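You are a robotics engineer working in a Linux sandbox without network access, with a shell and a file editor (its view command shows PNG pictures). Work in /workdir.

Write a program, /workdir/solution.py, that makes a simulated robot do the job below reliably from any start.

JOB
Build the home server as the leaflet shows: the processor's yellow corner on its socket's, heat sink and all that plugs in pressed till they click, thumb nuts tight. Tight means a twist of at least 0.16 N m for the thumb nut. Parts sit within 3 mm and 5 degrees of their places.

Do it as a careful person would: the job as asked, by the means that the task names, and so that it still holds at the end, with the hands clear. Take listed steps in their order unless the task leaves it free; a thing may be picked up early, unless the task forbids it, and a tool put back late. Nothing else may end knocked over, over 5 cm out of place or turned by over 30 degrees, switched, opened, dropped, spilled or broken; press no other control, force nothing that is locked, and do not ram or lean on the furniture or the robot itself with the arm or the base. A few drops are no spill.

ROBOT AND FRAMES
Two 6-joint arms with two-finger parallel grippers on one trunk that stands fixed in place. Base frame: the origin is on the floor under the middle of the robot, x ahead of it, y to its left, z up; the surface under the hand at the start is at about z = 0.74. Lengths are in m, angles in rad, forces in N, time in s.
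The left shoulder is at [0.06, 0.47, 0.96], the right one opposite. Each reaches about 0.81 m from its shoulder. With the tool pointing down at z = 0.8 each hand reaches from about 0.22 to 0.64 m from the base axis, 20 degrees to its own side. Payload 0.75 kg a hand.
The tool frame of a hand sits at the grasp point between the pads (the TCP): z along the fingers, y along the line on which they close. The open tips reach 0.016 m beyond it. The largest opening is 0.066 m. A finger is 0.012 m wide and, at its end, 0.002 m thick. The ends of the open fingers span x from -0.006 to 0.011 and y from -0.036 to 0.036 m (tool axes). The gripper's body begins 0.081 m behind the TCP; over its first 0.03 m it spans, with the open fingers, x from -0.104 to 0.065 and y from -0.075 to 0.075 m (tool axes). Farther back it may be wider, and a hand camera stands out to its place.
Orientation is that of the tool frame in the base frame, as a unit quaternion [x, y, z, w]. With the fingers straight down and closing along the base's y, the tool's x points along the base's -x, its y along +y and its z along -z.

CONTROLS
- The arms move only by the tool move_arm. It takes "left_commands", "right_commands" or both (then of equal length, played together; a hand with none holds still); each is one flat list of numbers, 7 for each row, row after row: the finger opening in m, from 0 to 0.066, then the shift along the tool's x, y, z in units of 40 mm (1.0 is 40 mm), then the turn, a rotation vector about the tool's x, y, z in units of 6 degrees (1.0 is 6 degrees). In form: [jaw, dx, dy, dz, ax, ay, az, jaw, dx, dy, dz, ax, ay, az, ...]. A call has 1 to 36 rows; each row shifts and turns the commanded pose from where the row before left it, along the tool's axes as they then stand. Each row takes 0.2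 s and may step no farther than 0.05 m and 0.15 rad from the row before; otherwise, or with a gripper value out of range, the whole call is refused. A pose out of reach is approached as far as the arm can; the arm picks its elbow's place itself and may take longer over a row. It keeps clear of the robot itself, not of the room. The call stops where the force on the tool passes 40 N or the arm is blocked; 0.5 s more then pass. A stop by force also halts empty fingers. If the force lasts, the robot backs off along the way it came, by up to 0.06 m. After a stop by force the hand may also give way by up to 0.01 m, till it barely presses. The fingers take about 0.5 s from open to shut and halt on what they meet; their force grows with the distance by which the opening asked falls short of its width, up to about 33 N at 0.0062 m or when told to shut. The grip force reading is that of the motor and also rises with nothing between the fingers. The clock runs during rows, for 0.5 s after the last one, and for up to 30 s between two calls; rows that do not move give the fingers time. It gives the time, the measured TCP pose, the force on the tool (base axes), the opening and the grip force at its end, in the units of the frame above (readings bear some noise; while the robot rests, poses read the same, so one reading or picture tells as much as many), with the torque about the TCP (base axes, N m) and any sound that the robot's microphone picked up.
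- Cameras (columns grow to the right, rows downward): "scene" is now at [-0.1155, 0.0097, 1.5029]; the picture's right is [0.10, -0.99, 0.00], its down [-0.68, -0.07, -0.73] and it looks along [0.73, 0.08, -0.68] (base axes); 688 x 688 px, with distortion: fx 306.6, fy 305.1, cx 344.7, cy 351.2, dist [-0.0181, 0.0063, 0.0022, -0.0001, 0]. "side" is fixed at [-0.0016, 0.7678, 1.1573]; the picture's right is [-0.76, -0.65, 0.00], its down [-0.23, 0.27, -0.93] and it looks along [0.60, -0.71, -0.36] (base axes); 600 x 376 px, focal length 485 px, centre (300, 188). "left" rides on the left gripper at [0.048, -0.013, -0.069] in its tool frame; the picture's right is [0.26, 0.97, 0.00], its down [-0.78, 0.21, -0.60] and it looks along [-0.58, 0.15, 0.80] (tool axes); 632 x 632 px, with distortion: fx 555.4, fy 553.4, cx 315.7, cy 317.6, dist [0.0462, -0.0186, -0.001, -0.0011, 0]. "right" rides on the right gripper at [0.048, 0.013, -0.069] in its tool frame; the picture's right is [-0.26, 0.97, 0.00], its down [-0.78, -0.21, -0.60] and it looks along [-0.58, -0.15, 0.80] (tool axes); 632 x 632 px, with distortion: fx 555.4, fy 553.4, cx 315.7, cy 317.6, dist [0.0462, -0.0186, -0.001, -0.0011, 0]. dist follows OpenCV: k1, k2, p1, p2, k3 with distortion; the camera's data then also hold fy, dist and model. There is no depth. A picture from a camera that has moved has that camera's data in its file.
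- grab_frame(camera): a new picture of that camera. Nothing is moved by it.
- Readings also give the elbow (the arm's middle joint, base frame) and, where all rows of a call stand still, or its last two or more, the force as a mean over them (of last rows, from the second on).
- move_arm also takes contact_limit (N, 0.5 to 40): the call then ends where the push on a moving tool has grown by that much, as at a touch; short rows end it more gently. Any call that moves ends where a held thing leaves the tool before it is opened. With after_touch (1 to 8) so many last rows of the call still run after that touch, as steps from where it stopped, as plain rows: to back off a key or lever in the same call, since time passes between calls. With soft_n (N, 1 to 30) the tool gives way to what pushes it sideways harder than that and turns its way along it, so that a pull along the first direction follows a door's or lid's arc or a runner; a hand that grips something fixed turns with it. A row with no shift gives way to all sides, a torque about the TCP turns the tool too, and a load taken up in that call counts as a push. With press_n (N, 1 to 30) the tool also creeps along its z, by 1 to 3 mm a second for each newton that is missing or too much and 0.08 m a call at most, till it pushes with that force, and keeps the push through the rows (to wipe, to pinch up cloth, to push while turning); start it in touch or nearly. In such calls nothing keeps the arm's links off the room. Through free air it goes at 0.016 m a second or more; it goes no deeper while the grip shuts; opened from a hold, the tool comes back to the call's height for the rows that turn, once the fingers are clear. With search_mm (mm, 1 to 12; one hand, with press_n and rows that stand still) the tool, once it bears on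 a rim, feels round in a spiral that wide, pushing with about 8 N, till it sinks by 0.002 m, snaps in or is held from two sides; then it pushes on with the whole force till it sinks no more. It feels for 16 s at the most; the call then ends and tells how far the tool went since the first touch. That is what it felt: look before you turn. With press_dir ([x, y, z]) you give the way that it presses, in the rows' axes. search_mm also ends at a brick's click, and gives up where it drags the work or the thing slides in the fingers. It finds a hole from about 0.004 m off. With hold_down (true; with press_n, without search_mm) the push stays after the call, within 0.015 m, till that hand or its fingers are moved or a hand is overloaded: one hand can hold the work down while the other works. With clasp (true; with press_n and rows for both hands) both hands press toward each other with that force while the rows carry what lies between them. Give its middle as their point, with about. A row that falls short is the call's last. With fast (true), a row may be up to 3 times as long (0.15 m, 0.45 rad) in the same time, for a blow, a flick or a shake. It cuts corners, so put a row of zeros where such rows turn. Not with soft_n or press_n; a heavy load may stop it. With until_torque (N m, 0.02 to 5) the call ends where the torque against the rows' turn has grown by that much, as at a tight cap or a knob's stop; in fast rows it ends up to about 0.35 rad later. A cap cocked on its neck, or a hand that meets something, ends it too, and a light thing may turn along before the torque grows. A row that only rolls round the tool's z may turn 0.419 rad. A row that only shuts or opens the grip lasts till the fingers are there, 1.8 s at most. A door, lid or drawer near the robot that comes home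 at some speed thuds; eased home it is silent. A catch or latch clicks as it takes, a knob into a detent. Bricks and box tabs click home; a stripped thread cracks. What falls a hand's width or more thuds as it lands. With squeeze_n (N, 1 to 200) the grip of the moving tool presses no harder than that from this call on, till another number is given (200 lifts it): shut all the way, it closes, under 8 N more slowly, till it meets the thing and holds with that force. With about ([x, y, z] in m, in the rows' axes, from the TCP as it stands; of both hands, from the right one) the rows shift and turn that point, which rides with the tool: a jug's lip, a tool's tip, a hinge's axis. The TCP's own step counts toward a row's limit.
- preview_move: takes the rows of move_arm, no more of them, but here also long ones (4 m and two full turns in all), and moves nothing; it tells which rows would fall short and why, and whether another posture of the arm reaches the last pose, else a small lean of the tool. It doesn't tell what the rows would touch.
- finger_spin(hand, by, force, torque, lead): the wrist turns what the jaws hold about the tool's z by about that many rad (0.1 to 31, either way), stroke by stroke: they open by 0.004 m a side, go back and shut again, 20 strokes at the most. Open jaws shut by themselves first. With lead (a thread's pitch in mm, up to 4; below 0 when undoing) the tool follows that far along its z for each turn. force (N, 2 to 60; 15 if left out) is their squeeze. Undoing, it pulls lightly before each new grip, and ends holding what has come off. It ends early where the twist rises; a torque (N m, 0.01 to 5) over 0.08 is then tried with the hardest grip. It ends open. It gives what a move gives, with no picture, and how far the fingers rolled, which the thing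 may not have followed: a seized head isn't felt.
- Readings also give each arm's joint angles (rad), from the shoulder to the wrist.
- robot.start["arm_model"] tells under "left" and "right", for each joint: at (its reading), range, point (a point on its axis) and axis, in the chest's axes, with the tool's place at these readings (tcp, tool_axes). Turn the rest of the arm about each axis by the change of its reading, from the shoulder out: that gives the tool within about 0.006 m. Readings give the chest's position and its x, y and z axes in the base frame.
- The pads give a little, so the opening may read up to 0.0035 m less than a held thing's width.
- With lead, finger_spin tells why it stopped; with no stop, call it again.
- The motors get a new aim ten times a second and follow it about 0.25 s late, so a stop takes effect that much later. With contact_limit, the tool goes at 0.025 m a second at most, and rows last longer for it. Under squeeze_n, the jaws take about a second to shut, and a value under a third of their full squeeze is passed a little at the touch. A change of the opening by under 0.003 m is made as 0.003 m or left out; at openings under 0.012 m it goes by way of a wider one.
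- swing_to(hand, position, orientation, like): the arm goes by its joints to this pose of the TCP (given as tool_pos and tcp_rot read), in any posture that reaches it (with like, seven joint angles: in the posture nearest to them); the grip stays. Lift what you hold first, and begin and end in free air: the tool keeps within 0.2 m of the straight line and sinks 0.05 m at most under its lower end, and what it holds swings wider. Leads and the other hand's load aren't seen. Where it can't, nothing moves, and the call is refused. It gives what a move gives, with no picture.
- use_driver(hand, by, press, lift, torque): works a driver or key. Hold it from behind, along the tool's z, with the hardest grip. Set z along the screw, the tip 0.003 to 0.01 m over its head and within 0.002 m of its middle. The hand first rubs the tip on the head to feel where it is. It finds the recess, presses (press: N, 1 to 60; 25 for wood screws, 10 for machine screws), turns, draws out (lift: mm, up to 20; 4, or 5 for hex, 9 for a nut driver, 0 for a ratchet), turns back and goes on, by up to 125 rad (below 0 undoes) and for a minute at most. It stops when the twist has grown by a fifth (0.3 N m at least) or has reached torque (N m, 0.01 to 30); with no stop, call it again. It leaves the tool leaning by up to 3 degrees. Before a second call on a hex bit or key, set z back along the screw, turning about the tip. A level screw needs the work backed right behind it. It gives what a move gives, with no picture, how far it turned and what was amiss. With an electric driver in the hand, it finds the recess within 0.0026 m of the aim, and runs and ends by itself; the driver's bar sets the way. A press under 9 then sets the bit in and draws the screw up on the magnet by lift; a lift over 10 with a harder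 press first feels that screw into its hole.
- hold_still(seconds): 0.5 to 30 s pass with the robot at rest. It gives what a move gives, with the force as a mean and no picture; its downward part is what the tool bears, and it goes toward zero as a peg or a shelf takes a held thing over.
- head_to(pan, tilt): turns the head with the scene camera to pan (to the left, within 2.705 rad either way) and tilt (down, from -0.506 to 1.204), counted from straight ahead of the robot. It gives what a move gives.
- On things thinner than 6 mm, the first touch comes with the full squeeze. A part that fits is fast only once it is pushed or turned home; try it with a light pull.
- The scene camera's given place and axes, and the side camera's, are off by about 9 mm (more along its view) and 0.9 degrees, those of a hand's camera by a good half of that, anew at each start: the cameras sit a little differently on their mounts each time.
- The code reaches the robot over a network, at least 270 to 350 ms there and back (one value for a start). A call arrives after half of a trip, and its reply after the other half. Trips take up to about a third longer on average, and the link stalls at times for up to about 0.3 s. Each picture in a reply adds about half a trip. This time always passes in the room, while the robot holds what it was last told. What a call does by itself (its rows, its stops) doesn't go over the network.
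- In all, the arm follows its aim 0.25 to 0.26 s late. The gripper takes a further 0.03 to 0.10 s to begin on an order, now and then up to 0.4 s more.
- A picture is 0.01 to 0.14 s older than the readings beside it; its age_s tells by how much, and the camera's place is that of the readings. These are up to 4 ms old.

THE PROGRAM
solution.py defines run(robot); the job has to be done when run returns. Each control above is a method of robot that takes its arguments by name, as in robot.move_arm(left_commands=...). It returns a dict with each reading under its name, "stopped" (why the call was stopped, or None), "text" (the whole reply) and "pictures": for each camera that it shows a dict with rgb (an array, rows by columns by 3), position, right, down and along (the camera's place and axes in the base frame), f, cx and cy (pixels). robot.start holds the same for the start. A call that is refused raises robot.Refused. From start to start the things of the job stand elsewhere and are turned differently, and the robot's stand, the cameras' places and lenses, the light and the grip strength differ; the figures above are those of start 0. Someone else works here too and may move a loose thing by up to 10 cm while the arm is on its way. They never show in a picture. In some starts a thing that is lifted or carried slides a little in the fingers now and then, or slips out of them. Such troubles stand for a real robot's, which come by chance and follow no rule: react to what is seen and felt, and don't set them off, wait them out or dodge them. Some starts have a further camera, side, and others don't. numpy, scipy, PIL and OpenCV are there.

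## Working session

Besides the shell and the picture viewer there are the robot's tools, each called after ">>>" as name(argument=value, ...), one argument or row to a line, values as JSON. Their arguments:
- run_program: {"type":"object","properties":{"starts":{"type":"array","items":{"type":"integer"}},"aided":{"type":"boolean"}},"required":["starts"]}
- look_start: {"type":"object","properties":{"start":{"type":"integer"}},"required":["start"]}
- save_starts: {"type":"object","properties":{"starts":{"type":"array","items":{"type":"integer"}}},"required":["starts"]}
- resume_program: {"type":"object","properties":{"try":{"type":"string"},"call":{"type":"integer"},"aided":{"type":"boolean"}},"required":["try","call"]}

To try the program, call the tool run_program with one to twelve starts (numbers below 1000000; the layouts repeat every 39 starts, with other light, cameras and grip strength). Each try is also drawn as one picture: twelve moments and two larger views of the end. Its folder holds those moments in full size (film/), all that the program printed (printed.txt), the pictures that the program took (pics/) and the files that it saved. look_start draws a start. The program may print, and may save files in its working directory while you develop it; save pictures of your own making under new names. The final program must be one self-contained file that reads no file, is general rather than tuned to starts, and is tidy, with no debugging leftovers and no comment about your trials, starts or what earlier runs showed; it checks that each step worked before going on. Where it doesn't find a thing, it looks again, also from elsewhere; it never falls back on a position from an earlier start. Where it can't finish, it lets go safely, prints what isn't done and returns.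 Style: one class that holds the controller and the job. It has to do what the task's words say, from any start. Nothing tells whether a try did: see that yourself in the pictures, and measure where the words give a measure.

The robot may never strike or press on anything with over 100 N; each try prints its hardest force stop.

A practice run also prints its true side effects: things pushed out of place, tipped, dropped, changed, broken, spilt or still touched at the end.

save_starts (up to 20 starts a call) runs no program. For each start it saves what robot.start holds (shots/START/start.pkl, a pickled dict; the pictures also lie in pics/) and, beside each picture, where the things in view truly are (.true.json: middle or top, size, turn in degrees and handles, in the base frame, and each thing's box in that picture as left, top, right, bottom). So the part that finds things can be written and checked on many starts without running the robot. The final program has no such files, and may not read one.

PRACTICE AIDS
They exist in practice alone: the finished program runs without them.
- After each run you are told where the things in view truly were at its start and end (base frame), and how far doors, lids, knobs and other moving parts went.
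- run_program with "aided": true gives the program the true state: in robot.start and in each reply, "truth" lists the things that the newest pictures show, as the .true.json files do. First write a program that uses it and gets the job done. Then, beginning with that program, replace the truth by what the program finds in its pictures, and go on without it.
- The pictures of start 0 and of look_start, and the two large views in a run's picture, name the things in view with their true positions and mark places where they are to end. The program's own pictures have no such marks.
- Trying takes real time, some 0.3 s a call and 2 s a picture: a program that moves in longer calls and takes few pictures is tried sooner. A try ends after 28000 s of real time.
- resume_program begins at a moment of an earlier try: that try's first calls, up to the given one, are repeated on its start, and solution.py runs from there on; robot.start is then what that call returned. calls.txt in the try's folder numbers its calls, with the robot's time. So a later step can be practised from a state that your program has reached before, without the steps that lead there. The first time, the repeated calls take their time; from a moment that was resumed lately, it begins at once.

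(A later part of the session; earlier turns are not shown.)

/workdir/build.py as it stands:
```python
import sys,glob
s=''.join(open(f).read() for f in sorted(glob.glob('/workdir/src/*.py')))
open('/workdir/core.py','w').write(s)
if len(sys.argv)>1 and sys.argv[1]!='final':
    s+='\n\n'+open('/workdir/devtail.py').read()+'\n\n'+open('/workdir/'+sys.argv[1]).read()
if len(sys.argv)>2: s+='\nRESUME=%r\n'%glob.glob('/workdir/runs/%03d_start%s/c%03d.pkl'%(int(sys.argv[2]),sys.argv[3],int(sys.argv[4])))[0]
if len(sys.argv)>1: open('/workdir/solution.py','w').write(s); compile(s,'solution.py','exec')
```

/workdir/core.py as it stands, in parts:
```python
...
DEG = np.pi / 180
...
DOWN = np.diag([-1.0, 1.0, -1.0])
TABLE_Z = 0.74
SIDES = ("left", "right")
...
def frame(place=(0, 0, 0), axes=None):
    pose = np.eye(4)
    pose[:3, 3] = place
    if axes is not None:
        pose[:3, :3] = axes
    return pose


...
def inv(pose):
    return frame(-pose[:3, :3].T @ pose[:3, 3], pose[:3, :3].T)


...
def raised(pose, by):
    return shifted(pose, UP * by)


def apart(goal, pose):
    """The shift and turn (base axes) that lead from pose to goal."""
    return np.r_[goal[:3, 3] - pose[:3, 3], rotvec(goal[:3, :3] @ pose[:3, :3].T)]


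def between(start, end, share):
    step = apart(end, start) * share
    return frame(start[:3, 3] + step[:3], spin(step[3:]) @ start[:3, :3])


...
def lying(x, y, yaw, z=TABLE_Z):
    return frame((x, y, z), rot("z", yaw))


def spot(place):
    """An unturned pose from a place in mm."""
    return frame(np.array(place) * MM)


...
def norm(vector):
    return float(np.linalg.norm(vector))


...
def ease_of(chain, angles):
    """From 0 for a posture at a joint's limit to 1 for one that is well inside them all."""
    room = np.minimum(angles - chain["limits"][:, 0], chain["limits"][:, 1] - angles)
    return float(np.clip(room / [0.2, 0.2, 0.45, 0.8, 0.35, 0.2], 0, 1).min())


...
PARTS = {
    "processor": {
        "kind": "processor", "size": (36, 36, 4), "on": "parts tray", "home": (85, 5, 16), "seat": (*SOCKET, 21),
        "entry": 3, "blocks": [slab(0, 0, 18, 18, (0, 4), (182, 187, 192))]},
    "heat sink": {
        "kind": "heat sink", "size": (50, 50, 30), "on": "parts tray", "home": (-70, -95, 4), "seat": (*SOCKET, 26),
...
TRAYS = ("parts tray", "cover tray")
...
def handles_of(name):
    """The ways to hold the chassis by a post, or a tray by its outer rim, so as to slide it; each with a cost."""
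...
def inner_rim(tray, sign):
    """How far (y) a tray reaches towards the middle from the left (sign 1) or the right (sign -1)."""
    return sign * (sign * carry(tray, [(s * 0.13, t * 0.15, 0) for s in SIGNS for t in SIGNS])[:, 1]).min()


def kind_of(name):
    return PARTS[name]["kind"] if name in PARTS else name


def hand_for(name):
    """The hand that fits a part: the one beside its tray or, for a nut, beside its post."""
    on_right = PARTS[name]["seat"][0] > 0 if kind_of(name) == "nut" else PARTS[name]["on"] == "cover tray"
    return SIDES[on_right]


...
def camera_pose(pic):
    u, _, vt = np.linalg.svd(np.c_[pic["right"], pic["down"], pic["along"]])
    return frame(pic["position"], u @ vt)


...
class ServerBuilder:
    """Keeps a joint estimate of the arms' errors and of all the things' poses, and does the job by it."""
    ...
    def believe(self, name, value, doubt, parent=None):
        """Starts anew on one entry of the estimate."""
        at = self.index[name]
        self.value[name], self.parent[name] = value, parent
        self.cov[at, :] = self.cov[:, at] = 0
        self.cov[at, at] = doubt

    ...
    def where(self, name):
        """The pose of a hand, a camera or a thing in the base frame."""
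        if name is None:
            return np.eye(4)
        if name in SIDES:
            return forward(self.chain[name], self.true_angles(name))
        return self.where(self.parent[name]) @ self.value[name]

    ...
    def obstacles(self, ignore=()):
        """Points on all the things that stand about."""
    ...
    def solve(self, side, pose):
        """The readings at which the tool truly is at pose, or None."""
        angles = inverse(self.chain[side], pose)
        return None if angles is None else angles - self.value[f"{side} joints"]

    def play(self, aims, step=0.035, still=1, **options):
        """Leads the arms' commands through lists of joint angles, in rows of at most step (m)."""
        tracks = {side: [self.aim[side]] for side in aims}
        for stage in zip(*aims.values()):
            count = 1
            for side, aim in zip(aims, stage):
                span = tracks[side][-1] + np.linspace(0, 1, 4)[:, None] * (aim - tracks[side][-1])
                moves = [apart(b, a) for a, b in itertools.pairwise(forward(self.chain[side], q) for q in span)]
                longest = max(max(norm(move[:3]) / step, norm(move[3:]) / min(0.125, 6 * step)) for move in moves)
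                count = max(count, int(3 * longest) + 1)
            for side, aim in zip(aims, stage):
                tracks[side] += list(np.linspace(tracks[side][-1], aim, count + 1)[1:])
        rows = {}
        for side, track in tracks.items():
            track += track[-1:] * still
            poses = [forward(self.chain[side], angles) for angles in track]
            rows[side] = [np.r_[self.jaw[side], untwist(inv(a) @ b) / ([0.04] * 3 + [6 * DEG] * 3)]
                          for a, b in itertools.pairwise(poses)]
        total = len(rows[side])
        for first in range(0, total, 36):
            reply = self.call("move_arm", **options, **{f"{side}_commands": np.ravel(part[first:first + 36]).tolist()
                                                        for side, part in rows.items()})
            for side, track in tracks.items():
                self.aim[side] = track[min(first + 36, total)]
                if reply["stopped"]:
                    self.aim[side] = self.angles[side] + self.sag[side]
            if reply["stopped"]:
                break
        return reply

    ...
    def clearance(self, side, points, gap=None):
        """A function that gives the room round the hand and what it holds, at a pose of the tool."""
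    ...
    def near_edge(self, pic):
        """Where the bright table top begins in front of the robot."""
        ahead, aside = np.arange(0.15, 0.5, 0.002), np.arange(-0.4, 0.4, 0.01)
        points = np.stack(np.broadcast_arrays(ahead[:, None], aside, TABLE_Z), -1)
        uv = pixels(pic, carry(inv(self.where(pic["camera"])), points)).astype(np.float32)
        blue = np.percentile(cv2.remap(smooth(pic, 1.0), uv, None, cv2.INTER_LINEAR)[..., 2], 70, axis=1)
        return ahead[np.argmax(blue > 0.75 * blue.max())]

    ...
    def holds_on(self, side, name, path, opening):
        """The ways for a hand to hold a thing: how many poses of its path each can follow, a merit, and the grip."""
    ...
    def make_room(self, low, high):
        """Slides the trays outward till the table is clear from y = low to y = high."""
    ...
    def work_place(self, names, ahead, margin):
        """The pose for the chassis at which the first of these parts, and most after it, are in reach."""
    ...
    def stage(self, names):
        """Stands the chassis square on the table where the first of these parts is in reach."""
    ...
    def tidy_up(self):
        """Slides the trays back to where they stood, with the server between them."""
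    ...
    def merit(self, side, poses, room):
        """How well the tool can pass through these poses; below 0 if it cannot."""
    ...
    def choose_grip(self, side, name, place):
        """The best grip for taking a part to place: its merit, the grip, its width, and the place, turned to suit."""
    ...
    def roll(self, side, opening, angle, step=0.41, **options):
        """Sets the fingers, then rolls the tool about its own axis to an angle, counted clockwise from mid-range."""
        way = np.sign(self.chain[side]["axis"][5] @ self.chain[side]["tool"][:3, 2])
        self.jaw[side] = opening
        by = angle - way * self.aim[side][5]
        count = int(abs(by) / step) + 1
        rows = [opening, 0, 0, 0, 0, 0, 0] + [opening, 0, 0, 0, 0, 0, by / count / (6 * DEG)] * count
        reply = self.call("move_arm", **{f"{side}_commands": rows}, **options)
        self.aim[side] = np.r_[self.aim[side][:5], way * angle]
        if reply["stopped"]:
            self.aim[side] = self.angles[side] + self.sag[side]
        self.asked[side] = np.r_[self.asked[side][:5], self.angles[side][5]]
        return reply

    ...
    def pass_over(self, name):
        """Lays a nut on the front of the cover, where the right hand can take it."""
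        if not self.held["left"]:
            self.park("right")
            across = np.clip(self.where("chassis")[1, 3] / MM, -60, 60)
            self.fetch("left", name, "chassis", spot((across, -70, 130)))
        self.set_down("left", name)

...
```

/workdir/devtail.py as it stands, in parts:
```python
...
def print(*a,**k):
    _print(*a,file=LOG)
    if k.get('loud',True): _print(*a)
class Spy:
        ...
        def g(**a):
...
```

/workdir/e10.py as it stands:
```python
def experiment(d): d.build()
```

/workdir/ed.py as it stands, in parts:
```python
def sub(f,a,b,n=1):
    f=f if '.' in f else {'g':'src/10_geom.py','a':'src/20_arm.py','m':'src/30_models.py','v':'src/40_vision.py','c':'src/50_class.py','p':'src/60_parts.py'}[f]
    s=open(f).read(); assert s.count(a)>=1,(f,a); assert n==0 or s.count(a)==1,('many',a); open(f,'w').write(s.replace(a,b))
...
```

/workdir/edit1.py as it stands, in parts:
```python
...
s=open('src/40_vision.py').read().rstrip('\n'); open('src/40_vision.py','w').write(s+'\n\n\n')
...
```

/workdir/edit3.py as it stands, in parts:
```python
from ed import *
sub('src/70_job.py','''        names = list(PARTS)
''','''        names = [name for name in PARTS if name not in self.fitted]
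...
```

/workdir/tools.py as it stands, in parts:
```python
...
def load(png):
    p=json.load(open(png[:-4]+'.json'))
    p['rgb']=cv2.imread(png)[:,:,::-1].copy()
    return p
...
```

```bash
cd /workdir && cat > t51.py <<'E'
import pickle,numpy as np,glob,sys,re
np.set_printoptions(suppress=True,precision=3,linewidth=200)
d='runs/'+sys.argv[1]
L=pickle.load(open(d+'/log.pkl','rb'))
stops=[(n+1,[s for s in('left','right') if s+'_commands' in a]) for n,(k,a,r) in enumerate(L) if r.get('stopped')]
import core
for f in sorted(glob.glob(d+'/c*.pkl'),key=lambda f:int(re.findall(r'c(\d+).pkl',f)[0])):
    st,n,_=pickle.load(open(f,'rb'))
    print(n,*[ '%s %d %s'%(s[0],sum(1 for m,ss in stops if m<=n and s in ss),np.round(st['sag'][s]*1000).astype(int)) for s in('left','right')])
print([L[n-1][2]['stopped'][:60] for n,_ in stops][:3])
print(L[stops[-1][0]-1][2]['text'][:1500])
E
python3 t51.py 040_start183; python3 t51.py 040_start163 | tail -32 | head -14
```

```text
35 l 0 [ -3 -10  10  -7 -19   2] r 0 [  2 -13  -1   4 -14  -2]
61 l 0 [ -1 -16   4  -4  -8   0] r 0 [  4  -7   7   3 -17   2]
92 l 0 [ -1 -16   3  -3 -10   0] r 0 [ 3 -7  2  3 -9 -2]
124 l 0 [ -4  -5  -2  -2 -13  -6] r 0 [ -4  -9   6   4 -12  -3]
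155 l 0 [ -3  -4  -3  -9 -14   1] r 0 [ -1  -8   0   3 -10   1]
226 l 0 [ -3  -9 -10 -12  -9   7] r 0 [  3 -12 -13   7 -10  -1]
257 l 0 [ -4  -7  -8  -7 -11   2] r 0 [  3 -12 -13   7 -10  -1]
287 l 0 [ -5  -5 -23  -6  -6   1] r 0 [  3 -12 -13   7 -10  -1]
328 l 0 [ -1 -12 -17  -7  -9   5] r 0 [  3 -12 -13   7 -10  -1]
372 l 0 [ -1 -20  -8 -11  -9   5] r 0 [  3 -12 -13   7 -10  -1]
405 l 0 [ -4 -27   5  -4 -13   0] r 0 [  3 -12 -13   7 -10  -1]
441 l 0 [ -3 -18  -8 -12 -14   7] r 0 [  3 -12 -13   7 -10  -1]
470 l 0 [ -4 -19  -1  -9 -15   6] r 0 [  3 -12 -13   7 -10  -1]
512 l 0 [ -3 -15 -18  -5  -8   0] r 0 [  3 -12 -13   7 -10  -1]
539 l 0 [ -1 -14 -14  -6 -13   3] r 0 [  3 -12 -13   7 -10  -1]
566 l 0 [ -4 -15 -14  -7 -14   6] r 0 [  3 -12 -13   7 -10  -1]
651 l 0 [ -1 -30   5  -1 -16  -9] r 0 [  0 -20 -21  -2 -11  -2]
718 l 0 [  0  -6   2  -4 -20  -4] r 0 [  1 -14 -14   0 -10  -2]
787 l 0 [  2 -28  11  -2 -11  -2] r 0 [ -1 -25  -6  -1 -13  -2]
794 l 0 [ -4 -21   0  -5 -21   2] r 0 [ -3  -6   3   1 -17   1]
833 l 0 [  3 -25  -1  -2 -17  -3] r 0 [  0  -8 -18   0 -10  -2]
872 l 0 [  1 -31  18  -4 -25  -6] r 0 [ -2 -11  -5   5 -16  -2]
900 l 0 [  1 -22   7  -8 -21   5] r 0 [ -1 -15 -11   2 -11  -5]
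950 l 0 [ -1 -19 -12  -4 -15   0] r 0 [  1 -15 -21   4  -5  -6]
1001 l 0 [ -1 -19 -12  -4 -15   0] r 1 [  1  -6 -39   3   2  11]
1039 l 0 [ -3 -11 -12   2 -13  -8] r 1 [  5  -2 -31   3  -3  13]
1065 l 0 [ -3 -11 -12   2 -13  -8] r 2 [  5  -7 -27   0  -4  22]
1085 l 0 [ -1 -19  -9  -6 -13  -6] r 2 [ 18 -12 -14  11 -27  18]
1125 l 1 [ -2 -16 -18  -8  -4 -14] r 2 [ 18 -12 -14  11 -27  18]
1185 l 1 [  2  11 -63  -7  17 -16] r 2 [  1 -12 -44   3 -10  20]
1216 l 2 [  2  -1 -84 -10  25 -36] r 2 [  1 -12 -44   3 -10  20]
1252 l 2 [-21   8 -29 -14  -6 -48] r 2 [ 20 -20   4  10 -19  30]
1266 l 2 [  12   22 -100   -5   43  -29] r 2 [ 16 -19   3   7 -20  34]
1273 l 2 [ -3 -42  21  -1 -24 -47] r 2 [ 16 -19   3   7 -20  34]
1287 l 2 [  10   26 -100   -4   47  -27] r 2 [ 16 -19   3   7 -20  34]
1294 l 2 [  4 -36  10  -8 -17 -40] r 2 [ 16 -19   3   7 -20  34]
1308 l 2 [   8   22 -100    0   45  -35] r 2 [ 16 -19   3   7 -20  34]
1315 l 2 [  1 -50  26  -3 -19 -44] r 2 [ 16 -19   3   7 -20  34]
1329 l 2 [   9   15 -100    0   46  -31] r 2 [ 16 -19   3   7 -20  34]
1336 l 2 [  1 -44  24  -3 -22 -43] r 2 [ 16 -19   3   7 -20  34]
['stopped in row 23 (right hand): the torque grew by the amoun', 'stopped in row 28 (right hand): the torque grew by the amoun', 'stopped in row 29 (left hand): the torque grew by the amount']
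t: 2710.9
left_tool_pos: [0.5242, 0.1773, 0.894]
left_tcp_rot: [0.912, 0.409, 0.01, -0.034]
left_force: [3.9, -1.1, 2.4]
left_moment: [-0.09, 0.02, -0.21]
left_finger_gap: 0.0229
left_grip_force: 29.9
left_joint angles: [0.583, 0.817, 0.0, 0.85, -0.054, 1.522, -1.712]
left_elbow: [0.2769, 0.327, 1.122]
right_tool_pos: [0.5019, -0.014, 0.9964]
right_tcp_rot: [0.665, -0.651, -0.275, -0.241]
right_force: [-0.1, -0.2, -0.2]
right_moment: [-0.01, 0.02, 0.04]
right_finger_gap: 0.0659
right_grip_force: 0.0
right_joint angles: [0.616, 0.787, 0.0, 0.74, 0.663, 1.248, -1.073]
right_elbow: [0.2678, -0.323, 1.1299]
left joints allow a turn about the tool's z of: [1.222, -4.712]
chest position: [-0.0001, 0.0001, 0.9601]
chest axes: [[1.0, 0.0, 0.0], [0.0, 1.0, 0.0], [0.0, 0.0, 1.0]]
head pan, tilt: [-0.182, 0.976]
stopped in row 29 (left hand): the torque grew by the amount asked; the commanded pose is now the measured one
614 l 0 [  5  -5  -5  -7 -15  10] r 0 [  2 -13 -27   4   0   1]
672 l 0 [  2 -19 -10   6 -16  -1] r 0 [ -2 -17 -16   4  -1   3]
763 l 0 [  2 -19 -10   6 -16  -1] r 2 [  1 -15 -33   6  10  35]
805 l 0 [  6  -2  -5   7 -18   1] r 2 [  4  -3 -49  10  10  32]
846 l 0 [  6  -2  -5   7 -18   1] r 3 [  4  -1 -58  10  12  50]
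872 l 0 [  2 -12 -14  -4 -12  11] r 3 [ 26 -13 -23 -10 -37  71]
905 l 1 [ -1 -14 -14  -7 -10  -3] r 3 [ 26 -13 -23 -10 -37  71]
948 l 1 [  1 -23 -28  -5  -5  -4] r 3 [  6 -42  11  12 -40  40]
978 l 2 [  1 -25 -30  -3  -3 -20] r 3 [  6 -42  11  12 -40  40]
['stopped in row 30 (right hand): the torque grew by the amoun', 'stopped in row 5 (right hand): the torque grew by the amount', 'stopped in row 31 (right hand): the torque grew by the amoun']
t: 2264.1
left_tool_pos: [0.451, 0.139, 0.8896]
left_tcp_rot: [0.996, 0.093, 0.008, 0.012]
left_force: [0.1, 0.5, -0.3]
```

```bash
cd /workdir && cat > t52.py <<'E'
import pickle,numpy as np,core
from core import *
np.set_printoptions(suppress=True,precision=3,linewidth=200)
st,n,_=pickle.load(open('runs/040_start160/c057.pkl','rb'))
d=ServerBuilder.__new__(ServerBuilder); d.__dict__.update(st); d.cache={}
tray=d.where('cover tray'); print(tray[:3,3], d.table_edge, d.where('chassis')[:3,3])
work=d.work_place(list(PARTS),0.365,0.008); print(work[:3,3], inner_rim(tray,-1))
class D(ServerBuilder):
    def shove(s,name,*goals):
        print('shove',name,[g[:3,3] for g in goals])
        path=[s.where(name)]
        for start, goal in itertools.pairwise((path[0], *goals)):
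            span = apart(goal, start)
            count = int((norm(span[:2]) + 0.13 * abs(span[5])) / 0.018) + 1
            path += [between(start, goal, k / count) for k in range(1, count + 1)]
        side='right'
        riders = [part for part in PARTS if s.parent[part] == name]
        room, passing = (s.clearance(side, points[points[:, 2] > TABLE_Z + 0.015], 0.014) for points in (s.obstacles(), s.obstacles(ignore=[name, *riders])))
        for grip,cost in handles_of(name)[::1]:
            if abs(grip[2,2]+np.cos(15*DEG))<0.01:
              print(grip[:3,3],grip[:3,0],[None if (q:=s.solve(side,p@grip)) is None else round(ease_of(s.chain[side],q),2) for p in path],[round(passing(p@grip),3) for p in path][:2],s.solve(side,path[0]@grip))
        raise SystemExit
d.__class__=D
d.make_room(work[1,3]-0.124,work[1,3]+0.124)
E
python3 t52.py
```

```text
[ 0.347 -0.179  0.74 ] 0.24400000000000008 [0.464 0.086 0.74 ]
[0.365 0.041 0.74 ] -0.043587491836934195
shove cover tray [array([ 0.344, -0.179,  0.74 ]), array([ 0.344, -0.224,  0.74 ])]
[ 0.128 -0.081  0.023] [-0.    -0.966 -0.259] [None, None, None, None, None] [-0.007, -0.008] None
[ 0.128 -0.079  0.023] [-0.     0.966 -0.259] [1.0, 1.0, 1.0, 1.0, 0.92] [np.float64(0.006), np.float64(0.006)] [ 0.571  0.357  2.286  0.223  0.717 -2.694]
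[ 0.128 -0.071  0.023] [-0.    -0.966 -0.259] [None, None, None, None, None] [-0.005, -0.006] None
[ 0.128 -0.069  0.023] [-0.     0.966 -0.259] [1.0, 1.0, 1.0, 1.0, 0.9] [np.float64(0.006), np.float64(0.006)] [ 0.552  0.372  2.254  0.212  0.735 -2.702]
[ 0.128 -0.061  0.023] [-0.    -0.966 -0.259] [None, None, None, None, None] [0.003, -0.0] None
[ 0.128 -0.059  0.023] [-0.     0.966 -0.259] [1.0, 1.0, 1.0, 1.0, 0.87] [np.float64(0.006), np.float64(0.006)] [ 0.535  0.387  2.222  0.203  0.753 -2.709]
[ 0.128 -0.051  0.023] [-0.    -0.966 -0.259] [None, None, None, None, None] [np.float64(0.006), np.float64(0.006)] None
[ 0.128 -0.049  0.023] [-0.     0.966 -0.259] [1.0, 1.0, 1.0, 1.0, 0.84] [np.float64(0.006), np.float64(0.006)] [ 0.519  0.403  2.189  0.194  0.772 -2.716]
[ 0.128 -0.041  0.023] [-0.    -0.966 -0.259] [None, None, None, None, None] [np.float64(0.006), np.float64(0.006)] None
[ 0.128 -0.039  0.023] [-0.     0.966 -0.259] [1.0, 1.0, 1.0, 0.99, 0.82] [np.float64(0.006), np.float64(0.006)] [ 0.503  0.419  2.155  0.185  0.791 -2.723]
[ 0.128 -0.031  0.023] [-0.    -0.966 -0.259] [None, None, None, None, None] [np.float64(0.006), np.float64(0.006)] None
[ 0.128 -0.029  0.023] [-0.     0.966 -0.259] [1.0, 1.0, 1.0, 0.96, 0.79] [np.float64(0.006), np.float64(0.006)] [ 0.488  0.435  2.12   0.177  0.81  -2.729]
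[ 0.128 -0.021  0.023] [-0.    -0.966 -0.259] [None, None, None, None, None] [np.float64(0.006), np.float64(0.006)] None
[ 0.128 -0.019  0.023] [-0.     0.966 -0.259] [1.0, 1.0, 1.0, 0.93, 0.77] [np.float64(0.006), np.float64(0.006)] [ 0.474  0.452  2.085  0.17   0.83  -2.735]
[ 0.128 -0.011  0.023] [-0.    -0.966 -0.259] [None, None, None, None, None] [np.float64(0.006), np.float64(0.006)] None
[ 0.128 -0.009  0.023] [-0.     0.966 -0.259] [1.0, 1.0, 1.0, 0.91, 0.74] [np.float64(0.006), np.float64(0.006)] [ 0.461  0.469  2.049  0.163  0.849 -2.741]
[ 0.128 -0.001  0.023] [-0.    -0.966 -0.259] [None, None, None, None, None] [np.float64(0.006), np.float64(0.006)] None
[0.128 0.001 0.023] [-0.     0.966 -0.259] [1.0, 1.0, 1.0, 0.88, 0.72] [np.float64(0.006), np.float64(0.006)] [ 0.448  0.487  2.013  0.156  0.869 -2.747]
[0.128 0.009 0.023] [-0.    -0.966 -0.259] [0.0, None, None, None, None] [np.float64(0.006), np.float64(0.006)] [ 0.601  0.334  2.334 -0.541  0.292  1.166]
[0.128 0.011 0.023] [-0.     0.966 -0.259] [1.0, 1.0, 1.0, 0.86, 0.7] [np.float64(0.006), np.float64(0.006)] [ 0.436  0.505  1.975  0.15   0.89  -2.753]
[0.128 0.019 0.023] [-0.    -0.966 -0.259] [0.0, 0.0, None, None, None] [np.float64(0.006), np.float64(0.006)] [ 0.581  0.348  2.304 -0.508  0.302  1.113]
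[0.128 0.021 0.023] [-0.     0.966 -0.259] [1.0, 1.0, 0.99, 0.83, 0.68] [np.float64(0.006), np.float64(0.006)] [ 0.424  0.524  1.937  0.144  0.91  -2.758]
[0.128 0.029 0.023] [-0.    -0.966 -0.259] [0.03, 0.02, None, None, None] [np.float64(0.006), np.float64(0.006)] [ 0.562  0.363  2.272 -0.476  0.312  1.062]
[0.128 0.031 0.023] [-0.     0.966 -0.259] [1.0, 1.0, 0.96, 0.81, 0.66] [np.float64(0.006), np.float64(0.006)] [ 0.413  0.543  1.898  0.139  0.931 -2.763]
[0.128 0.039 0.023] [-0.    -0.966 -0.259] [0.07, 0.05, 0.0, None, None] [np.float64(0.006), np.float64(0.006)] [ 0.545  0.378  2.24  -0.447  0.323  1.015]
[0.128 0.041 0.023] [-0.     0.966 -0.259] [1.0, 1.0, 0.94, 0.79, 0.64] [np.float64(0.006), np.float64(0.006)] [ 0.402  0.562  1.858  0.134  0.953 -2.768]
[0.128 0.049 0.023] [-0.    -0.966 -0.259] [0.1, 0.09, 0.02, None, None] [np.float64(0.006), np.float64(0.006)] [ 0.528  0.394  2.208 -0.419  0.335  0.97 ]
[0.128 0.051 0.023] [-0.     0.966 -0.259] [1.0, 1.0, 0.92, 0.77, 0.62] [np.float64(0.006), np.float64(0.006)] [ 0.392  0.582  1.817  0.129  0.974 -2.773]
[0.128 0.059 0.023] [-0.    -0.966 -0.259] [0.14, 0.12, 0.06, 0.0, None] [np.float64(0.006), np.float64(0.006)] [ 0.512  0.409  2.174 -0.393  0.348  0.927]
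[0.128 0.061 0.023] [-0.     0.966 -0.259] [1.0, 1.0, 0.9, 0.75, 0.6] [np.float64(0.006), np.float64(0.006)] [ 0.382  0.602  1.775  0.124  0.997 -2.778]
[0.128 0.069 0.023] [-0.    -0.966 -0.259] [0.18, 0.16, 0.1, 0.04, 0.0] [np.float64(0.006), np.float64(0.006)] [ 0.496  0.426  2.14  -0.368  0.361  0.888]
[0.128 0.071 0.023] [-0.     0.966 -0.259] [1.0, 1.0, 0.87, 0.73, 0.59] [np.float64(0.006), np.float64(0.006)] [ 0.373  0.623  1.732  0.12   1.019 -2.782]
[0.128 0.079 0.023] [-0.    -0.966 -0.259] [0.22, 0.2, 0.14, 0.09, 0.03] [np.float64(0.006), np.float64(0.006)] [ 0.482  0.442  2.105 -0.346  0.376  0.85 ]
[0.128 0.081 0.023] [-0.     0.966 -0.259] [0.99, 1.0, 0.85, 0.71, 0.57] [np.float64(0.006), np.float64(0.006)] [ 0.364  0.645  1.688  0.116  1.043 -2.786]
[0.128 0.089 0.023] [-0.    -0.966 -0.259] [0.26, 0.24, 0.19, 0.13, 0.08] [np.float64(0.006), np.float64(0.006)] [ 0.468  0.459  2.07  -0.325  0.391  0.815]
[0.128 0.091 0.023] [-0.     0.966 -0.259] [0.97, 0.97, 0.84, 0.69, 0.55] [np.float64(0.006), np.float64(0.006)] [ 0.356  0.667  1.642  0.112  1.066 -2.79 ]
[0.128 0.099 0.023] [-0.    -0.966 -0.259] [0.3, 0.29, 0.23, 0.18, 0.13] [np.float64(0.006), np.float64(0.006)] [ 0.455  0.477  2.034 -0.305  0.406  0.782]
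[0.128 0.101 0.023] [-0.     0.966 -0.259] [0.95, 0.96, 0.82, 0.68, 0.54] [np.float64(0.006), np.float64(0.006)] [ 0.347  0.69   1.595  0.108  1.091 -2.794]
```

```bash
cd /workdir && python3 - <<'E'
s=open('t52.py').read()
a=s.index("        for grip,cost"); b=s.index("        raise SystemExit")
s=s[:a]+'''        for grip,cost in handles_of(name):
            if round(grip[1,3]*100)%3==0:
              ap=[path[0] @ grip @ frame((0, 0, -back)) for back in (0, 0.025, 0.05)]
              print(grip[:3,3],grip[:3,0],[None if (q:=s.solve(side,p@grip)) is None else round(ease_of(s.chain[side],q),2) for p in path[::2]],np.array([room(p) for p in ap]),'%.2f'%s.merit(side,ap,room))
        print(s.value['clear cover'])
        print(s.holds_on(side,name,path,0.014))
'''+s[b:]
open('t52.py','w').write(s)
E
python3 t52.py
```

```text
[ 0.347 -0.179  0.74 ] 0.24400000000000008 [0.464 0.086 0.74 ]
[0.365 0.041 0.74 ] -0.043587491836934195
shove cover tray [array([ 0.344, -0.179,  0.74 ]), array([ 0.344, -0.224,  0.74 ])]
[ 0.128 -0.085  0.023] [-0.    -0.866 -0.5  ] [0.34, 0.22, None] [-0.009 -0.009 -0.005] -3.81
[ 0.128 -0.065  0.023] [-0.     0.866 -0.5  ] [0.84, 0.71, 0.44] [-0.004  0.006  0.027] -2.42
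[ 0.128 -0.057  0.022] [-0. -1.  0.] [0.46, 0.4, 0.31] [-0.003  0.01   0.03 ] -2.33
[ 0.128 -0.061  0.023] [-0.    -0.966 -0.259] [None, None, None] [-0.004  0.004  0.027] -9.00
[ 0.128 -0.063  0.022] [-0.  1.  0.] [0.43, 0.37, 0.28] [-0.003  0.01   0.03 ] -2.33
[ 0.128 -0.059  0.023] [-0.     0.966 -0.259] [1.0, 1.0, 0.87] [-0.004  0.008  0.03 ] -2.42
[ 0.128 -0.055  0.023] [-0.    -0.866 -0.5  ] [0.27, 0.14, None] [-0.004 -0.009  0.002] -3.78
[ 0.128 -0.035  0.023] [-0.     0.866 -0.5  ] [0.82, 0.69, 0.43] [-0.004  0.005  0.027] -2.42
[ 0.128 -0.027  0.022] [-0. -1.  0.] [0.59, 0.53, 0.46] [-0.003  0.009  0.03 ] -2.30
[ 0.128 -0.031  0.023] [-0.    -0.966 -0.259] [None, None, None] [-0.004  0.008  0.03 ] -9.00
[ 0.128 -0.033  0.022] [-0.  1.  0.] [0.56, 0.5, 0.42] [-0.003  0.009  0.03 ] -2.30
[ 0.128 -0.029  0.023] [-0.     0.966 -0.259] [1.0, 1.0, 0.79] [-0.004  0.008  0.03 ] -2.42
[ 0.128 -0.025  0.023] [-0.    -0.866 -0.5  ] [0.24, 0.11, None] [-0.003  0.006  0.008] -2.25
[ 0.128 -0.005  0.023] [-0.     0.866 -0.5  ] [0.8, 0.67, 0.41] [-0.004  0.005  0.012] -2.42
[0.128 0.003 0.022] [-0. -1.  0.] [0.73, 0.68, 0.6] [-0.003  0.009  0.03 ] -2.28
[ 0.128 -0.001  0.023] [-0.    -0.966 -0.259] [None, None, None] [-0.004  0.008  0.03 ] -9.00
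[ 0.128 -0.003  0.022] [-0.  1.  0.] [0.7, 0.64, 0.57] [-0.003  0.009  0.03 ] -2.28
[0.128 0.001 0.023] [-0.     0.966 -0.259] [1.0, 1.0, 0.72] [-0.004  0.008  0.03 ] -2.42
[0.128 0.005 0.023] [-0.    -0.866 -0.5  ] [0.14, 0.13, None] [-0.003  0.006  0.027] -2.19
[0.128 0.025 0.023] [-0.     0.866 -0.5  ] [0.78, 0.65, 0.4] [-0.004 -0.003 -0.001] -2.42
[0.128 0.033 0.022] [-0. -1.  0.] [0.89, 0.83, 0.76] [-0.003  0.009  0.03 ] -2.25
[0.128 0.029 0.023] [-0.    -0.966 -0.259] [0.03, None, None] [-0.003  0.008  0.03 ] -2.34
[0.128 0.027 0.022] [-0.  1.  0.] [0.85, 0.79, 0.72] [-0.003  0.009  0.03 ] -2.25
[0.128 0.031 0.023] [-0.     0.966 -0.259] [1.0, 0.96, 0.66] [-0.004  0.008  0.015] -2.42
[0.128 0.035 0.023] [-0.    -0.866 -0.5  ] [0.04, 0.02, None] [-0.003  0.006  0.027] -2.13
[0.128 0.055 0.023] [-0.     0.866 -0.5  ] [0.76, 0.64, 0.39] [-0.01 -0.01 -0.  ] -4.11
[0.128 0.063 0.022] [-0. -1.  0.] [1.0, 0.99, 0.92] [-0.003  0.009  0.01 ] -2.23
[0.128 0.059 0.023] [-0.    -0.966 -0.259] [0.14, 0.06, None] [-0.003  0.008  0.03 ] -2.29
[0.128 0.057 0.022] [-0.  1.  0.] [1.0, 0.95, 0.89] [-0.003  0.009  0.017] -2.23
[0.128 0.061 0.023] [-0.     0.966 -0.259] [1.0, 0.9, 0.6] [-0.005 -0.007 -0.   ] -3.16
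[0.128 0.065 0.023] [-0.    -0.866 -0.5  ] [None, None, None] [-0.001  0.006  0.027] -9.00
[0.128 0.085 0.023] [-0.     0.866 -0.5  ] [0.75, 0.63, 0.38] [-0.01 -0.   -0.  ] -3.97
[0.128 0.093 0.022] [-0. -1.  0.] [1.0, 1.0, 1.0] [-0.008 -0.    -0.   ] -3.43
[0.128 0.089 0.023] [-0.    -0.966 -0.259] [0.26, 0.19, 0.08] [-0.     0.002  0.007] -1.54
[0.128 0.087 0.022] [-0.  1.  0.] [1.0, 1.0, 1.0] [-0.008 -0.    -0.   ] -3.43
[0.128 0.091 0.023] [-0.     0.966 -0.259] [0.97, 0.84, 0.55] [-0.009 -0.001 -0.   ] -3.87
[0.128 0.095 0.023] [-0.    -0.866 -0.5  ] [None, None, None] [-0.     0.009  0.021] -9.00
[[ 1.     0.    -0.001  0.   ]
 [-0.     1.    -0.003 -0.04 ]
 [ 0.001  0.003  1.     0.018]
 [ 0.     0.     0.     1.   ]]
[(2, np.float64(-0.4122089097860453), array([[-0.   , -1.   ,  0.   ,  0.128],
       [-0.966,  0.   ,  0.259,  0.079],
       [-0.259,  0.   , -0.966,  0.023],
       [ 0.   ,  0.   ,  0.   ,  1.   ]]))]
```

```bash
cd /workdir && ls shots | tr '\n' ' '; nproc; cat pl.py | head -70; ls -lt *.py | head -8; ls shots/4 shots/4/pics; head -c 600 shots/4/pics/000_scene.true.json
```

```text
0 1 10 11 12 13 14 15 16 17 18 19 2 20 21 22 23 24 25 26 27 28 29 3 30 31 32 33 34 35 36 37 38 39 4 5 6 7 8 9 2
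from tools import *
import core,sys
from core import *
from h1 import builder
np.set_printoptions(suppress=True,precision=2,linewidth=200)
def scene(d,cx,cy,yaw,cpu):
    flat=spread_of((1,1,1,.1,.1,.1)); d.nested=set(); d.fitted=set()
    d.believe('chassis',lying(cx,cy,yaw*DEG),flat)
    d.believe('parts tray',lying(*cpu,-90*DEG)@frame((-0.085,-0.005,0)),flat)
    d.believe('cover tray',lying(cpu[0]-0.02,-0.28,-90*DEG),flat)
    for n,p in PARTS.items(): d.believe(n,frame(np.array(p['home'])*MM),flat,p['on'])
if __name__=='__main__':
  d,st,T=builder(7)
  for cx,cy,yaw in eval(sys.argv[1]):
    scene(d,cx,cy,yaw,(cx+0.09,max(0.23,cy+0.18))); out=[]
    for n in PARTS:
        k=PARTS[n]['kind']
        side='right' if k in('tube','cover') or n in('thumb nut 2','thumb nut 4') else 'left'
        if k=='nut' and side=='right': d.believe(n,frame((0,-0.06,0.13)),0,'chassis')
        m,g,w,place=d.choose_grip(side,n,d.seat(n)); out.append('%5.2f/%2.0f'%(m,np.arccos(-g[2,2])/DEG))
        d.believe(n,inv(d.where('chassis'))@place,0,'chassis')
    print(cx,cy,yaw,' '.join(out),flush=True)
-rw-r--r-- 1 agent agent   1606 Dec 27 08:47 t52.py
-rw-r--r-- 1 agent agent    658 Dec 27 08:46 t51.py
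-rw-r--r-- 1 agent agent    727 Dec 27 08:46 t50.py
-rw-r--r-- 1 agent agent    623 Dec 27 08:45 q11.py
-rw-r--r-- 1 agent agent 111376 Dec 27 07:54 solution.py
-rw-r--r-- 1 agent agent 104380 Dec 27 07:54 core.py
-rw-r--r-- 1 agent agent   6963 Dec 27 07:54 devtail.py
-rw-r--r-- 1 agent agent    500 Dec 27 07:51 t41.py
shots/4:
pics
start.pkl

shots/4/pics:
000_left.json
000_left.png
000_left.true.json
000_right.json
000_right.png
000_right.true.json
000_scene.json
000_scene.png
000_scene.true.json
000_side.json
000_side.png
000_side.true.json
{"time_s": 0.0, "things": [{"name": "server chassis", "centre": [0.465, 0.086, 0.81], "size": [0.23, 0.19, 0.14], "yaw": -86.0, "tilt": 0, "foot_top_z": [0.74, 0.88], "box": [300, 272, 393, 364]}, {"name": "processor", "centre": [0.442, 0.283, 0.758], "size": [0.036, 0.036, 0.004], "yaw": -87.0, "tilt": 0, "foot_top_z": [0.756, 0.76], "box": [267, 324, 283, 335]}, {"name": "spacer tube", "centre": [0.559, -0.092, 0.803], "size": [0.015, 0.014, 0.118], "yaw": -90.0, "tilt": 0, "foot_top_z": [0.744, 0.862], "box": [416, 302, 422, 315]}, {"name": "spacer tube", "centre": [0.559, -0.152, 0.803], "
```

```bash
cd /workdir && cat ed.py; python3 - <<'E'
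from ed import *
sub('c','''                if reply["stopped"]:
                    self.aim[side] = self.angles[side] + self.sag[side]
            if''','''                if reply["stopped"]:
                    self.aim[side] = self.angles[side]
            if''')
sub('src/70_job.py','''        self.aim[side] = np.r_[self.aim[side][:5], way * angle]
        if reply["stopped"]:
            self.aim[side] = self.angles[side] + self.sag[side]
''','''        self.aim[side] = self.angles[side] if reply["stopped"] else np.r_[self.aim[side][:5], way * angle]
''')
E
cat > sim.py <<'E'
import pickle,json,sys,time,numpy as np,core
from core import *
np.set_printoptions(suppress=True,precision=3,linewidth=200)
class R: pass
class Sim(ServerBuilder):
    def park(s,*a,**k): pass
    def reach_for(s,*a): pass
    def set_jaw(s,*a): pass
    def relax(s,*a): pass
    def back_off(s,*a): pass
    def look(s,*a): pass
    def locate(s,*a): s.value[s.moving]=s.end
    def choose_holds(s,sides,name,path,o):
        c,g=super().choose_holds(sides,name,path,o); s.moving=name
        n=s.rng.normal(size=3); s.end=path[c-1]@lying(n[0]*0.003,n[1]*0.003,n[2]*1.5*DEG,0)
        s.out.append('%s %d/%d'%(name[:3],c,len(path))); return c,g
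    def haul(s,*a): pass
    def fetch(s,side,name,support,place):
        m,g,w,goal=s.choose_grip(side,name,s.where(support)@place); s.bound[name]=support,inv(s.where(support))@goal
        if m<(-2 if name=='processor' else 0.3): s.out.append('!%s %.1f'%(name,m))
    def set_down(s,side,name): s.believe(name,s.bound[name][1],0,s.bound[name][0])
def setup(k,seed):
    r=R(); r.start=pickle.load(open(f'shots/{k}/start.pkl','rb')); d=Sim(r); d.rng=np.random.default_rng(seed*100+k); d.out=[]
    T={}
    for f in('scene','side','left','right'):
        try:
            for t in json.load(open(f'shots/{k}/pics/000_{f}.true.json'))['things']: T.setdefault(t['name'],{})[tuple(t['centre'])]=t
        except FileNotFoundError: pass
    one=lambda n:list(T[n].values())[0]; P=lambda t:lying(*t['centre'][:2],t['yaw']*DEG)
    d.believe('chassis',P(one('server chassis')),0)
    n=next(n for n in('processor','red drive','blue drive','yellow drive') if n in T); d.believe('parts tray',P(one(n))@inv(spot((*PARTS[n]['home'][:2],0))),0)
    t=max(T['spacer tube'].values(),key=lambda t:t['centre'][1]); d.believe('cover tray',P(t)@inv(spot((-90,108,0))),0)
    for n,p in PARTS.items(): d.believe(n,spot(p['home']),0,p['on'])
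    d.nested=set(PARTS)-{'clear cover'}
    d.believe('clear cover',inv(d.where('cover tray'))@raised(P(one('clear cover')),0.018),0,'cover tray')
    pic=dict(r.start['pictures']['scene']); pic['camera']='scene camera'; d.believe('scene camera',camera_pose(pic),0)
    d.table_edge=EDGE.get(k) or d.near_edge(pic)
    d.table_edge+=d.rng.normal()*0.004
    for side in SIDES:
        d.value[side+' joints']=d.rng.normal(size=6)*np.array([1,.5,.5,2,2,2])*DEG
        d.angles[side]=d.solve(side,frame((0.36,0.36 if side=='left' else -0.36,TABLE_Z+0.31),DOWN))
    d.home={n:d.where(n) for n in('chassis',*TRAYS)}
    return d
EDGE={}
def go(k,seed,grips):
    d=setup(k,seed); names=list(PARTS); t0=time.time()
    try:
        while names:
            n=names[0]; d.stage(names)
            if kind_of(n)=='nut' and hand_for(n)=='right' and grips: d.pass_over(n)
            if grips: d.fetch(hand_for(n),n,'chassis',spot(PARTS[n]['seat']))
            d.believe(n,spot(PARTS[n]['seat']),0,'chassis'); d.fitted.add(n); names.pop(0)
        d.tidy_up()
        off=[norm(apart(d.home[n],d.where(n))[:2]) for n in TRAYS]
        if max(off)>0.04: d.out.append('!trays off %s'%np.array(off))
    except Trouble as e: d.out.append('!!! %s at %s'%(e,names[:1]))
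    print(k,seed,'edge %.3f'%d.table_edge,', '.join(d.out),'%.0fs'%(time.time()-t0),flush=True)
if __name__=='__main__':
    for seed in eval(sys.argv[2]):
        for k in eval(sys.argv[1]): go(k,seed,len(sys.argv)>3)
E
python3 build.py e10.py; time python3 sim.py "range(39)" "[0]"
```

```text
def sub(f,a,b,n=1):
    f=f if '.' in f else {'g':'src/10_geom.py','a':'src/20_arm.py','m':'src/30_models.py','v':'src/40_vision.py','c':'src/50_class.py','p':'src/60_parts.py'}[f]
    s=open(f).read(); assert s.count(a)>=1,(f,a); assert n==0 or s.count(a)==1,('many',a); open(f,'w').write(s.replace(a,b))
def redef(f,name,new):
    """replace the function/method called name"""
    import re
    f=f if '.' in f else {'g':'src/10_geom.py','a':'src/20_arm.py','m':'src/30_models.py','v':'src/40_vision.py','c':'src/50_class.py','p':'src/60_parts.py'}[f]
    L=open(f).read().split('\n'); i=[k for k,l in enumerate(L) if re.match(r'\s*def %s\('%name,l)]; assert len(i)==1,(name,i); i=i[0]
    ind=len(L[i])-len(L[i].lstrip()); j=i+1
    while j<len(L) and (not L[j].strip() or len(L[j])-len(L[j].lstrip())>ind): j+=1
    while not L[j-1].strip(): j-=1
    L[i:j]=new.strip('\n').split('\n') if new.strip() else []
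    if not new.strip():
        while i<len(L)-1 and not L[i].strip(): del L[i]
    open(f,'w').write('\n'.join(L))
0 0 edge 0.305 cha 7/7, cov 11/11, cha 7/7, cha 6/6, cov 11/11 15s
1 0 edge 0.243 par 5/5, cha 8/8, cha 7/7, par 6/6 13s
2 0 edge 0.289 cha 6/6, cha 3/3 7s
3 0 edge 0.322 cha 7/7, cov 7/7, cha 6/6, cha 5/5, cov 7/7 16s
4 0 edge 0.245 cov 5/10, !!! the cover tray cannot be taken hold of at ['processor'] 3s
5 0 edge 0.287 cha 8/8 2s
6 0 edge 0.292 par 7/7, cha 6/6, cha 11/11, cha 5/5, cha 4/4, cha 5/5, par 8/8 24s
7 0 edge 0.250 cov 2/2, cha 8/8 5s
8 0 edge 0.291 cha 5/5, cha 3/3 9s
9 0 edge 0.295 cha 8/8, cov 9/10, !!! the cover tray cannot be taken hold of at ['far left spacer tube'] 5s
10 0 edge 0.258 par 4/4, cha 3/3, cha 14/24, cha 11/11, cha 4/4, par 5/5 15s
11 0 edge 0.276 par 4/4, cha 6/6, cha 12/12, cha 5/5, cha 3/3, par 5/5 16s
12 0 edge 0.350 par 4/4, cha 8/8, cov 10/10, cha 10/10, cha 8/8, par 4/4, cov 10/10 17s
13 0 edge 0.299 par 9/9, cha 10/10, cha 14/14, cha 5/5, cha 4/4, cha 8/8, par 10/10 23s
14 0 edge 0.263 par 6/6, cha 8/8, cha 6/6, par 6/6 14s
15 0 edge 0.346 par 12/12, cha 11/11, cha 9/15, cha 7/7, cha 5/5, cha 12/12, cha 10/10, cha 11/11, par 13/13 33s
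16 0 edge 0.244 par 3/3, cha 8/8 6s
17 0 edge 0.244 par 6/6, cha 9/9, cha 6/6, par 6/6 16s
18 0 edge 0.346 cha 6/6, cov 12/12, cha 9/9, cha 9/9, cov 13/13 16s
19 0 edge 0.345 par 4/4, cha 3/3, cha 10/15, cha 7/7, cha 5/5, cov 10/10, cha 9/9, cha 7/7, par 5/5, cov 10/10 21s
20 0 edge 0.227 par 3/3, cha 3/3, cha 14/14, cha 4/4, par 5/5 12s
21 0 edge 0.333 cha 8/8, cov 13/13, cha 8/8, cha 8/8, cov 14/14 17s
22 0 edge 0.238 par 3/3, cha 3/3, cha 13/13, cha 4/4, par 4/4 16s
23 0 edge 0.322 cha 7/7, cov 11/11, cha 6/6, cha 7/7, cov 11/11 15s
24 0 edge 0.307 cha 6/6, cov 10/10, cha 6/6, cha 6/6, cov 10/10 21s
25 0 edge 0.237 par 4/4, cha 3/3, cha 13/13, cha 3/3, cha 3/3, par 6/6 25s
26 0 edge 0.302 par 4/4, cha 4/4, cha 14/14, cha 5/5, cha 4/4, par 5/5 19s
27 0 edge 0.341 par 12/12, cha 10/10, cha 10/15, cha 6/6, cha 5/5, cha 11/11, cha 10/10, cha 11/11, par 13/13 35s
28 0 edge 0.351 cha 7/7, cov 15/15, cha 10/10, cha 10/10, cov 15/15 14s
29 0 edge 0.240 par 3/3, cha 7/7 4s
30 0 edge 0.318 par 8/8, cha 10/10, cha 8/8, cha 7/7, cha 6/6, par 9/9 20s
31 0 edge 0.302 cha 9/9, cha 4/4 7s
32 0 edge 0.244 par 3/3, cha 8/8 4s
33 0 edge 0.226 par 8/8, cha 10/10, cha 9/9, par 9/9 15s
34 0 edge 0.222 par 3/3, cha 4/4 3s
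35 0 edge 0.223 par 3/3, cha 5/5 4s
36 0 edge 0.294 par 4/4, cha 4/4, cha 13/13, cha 5/5, cov 11/11, cha 4/4, cha 5/5, par 5/5, cov 11/11 20s
37 0 edge 0.246 par 5/5, cha 9/9, cha 7/7, par 6/6 10s
38 0 edge 0.254 par 8/8, cha 11/11, cha 10/10, par 9/9 9s
real	9m8.098s
user	9m6.098s
sys	0m1.467s
```

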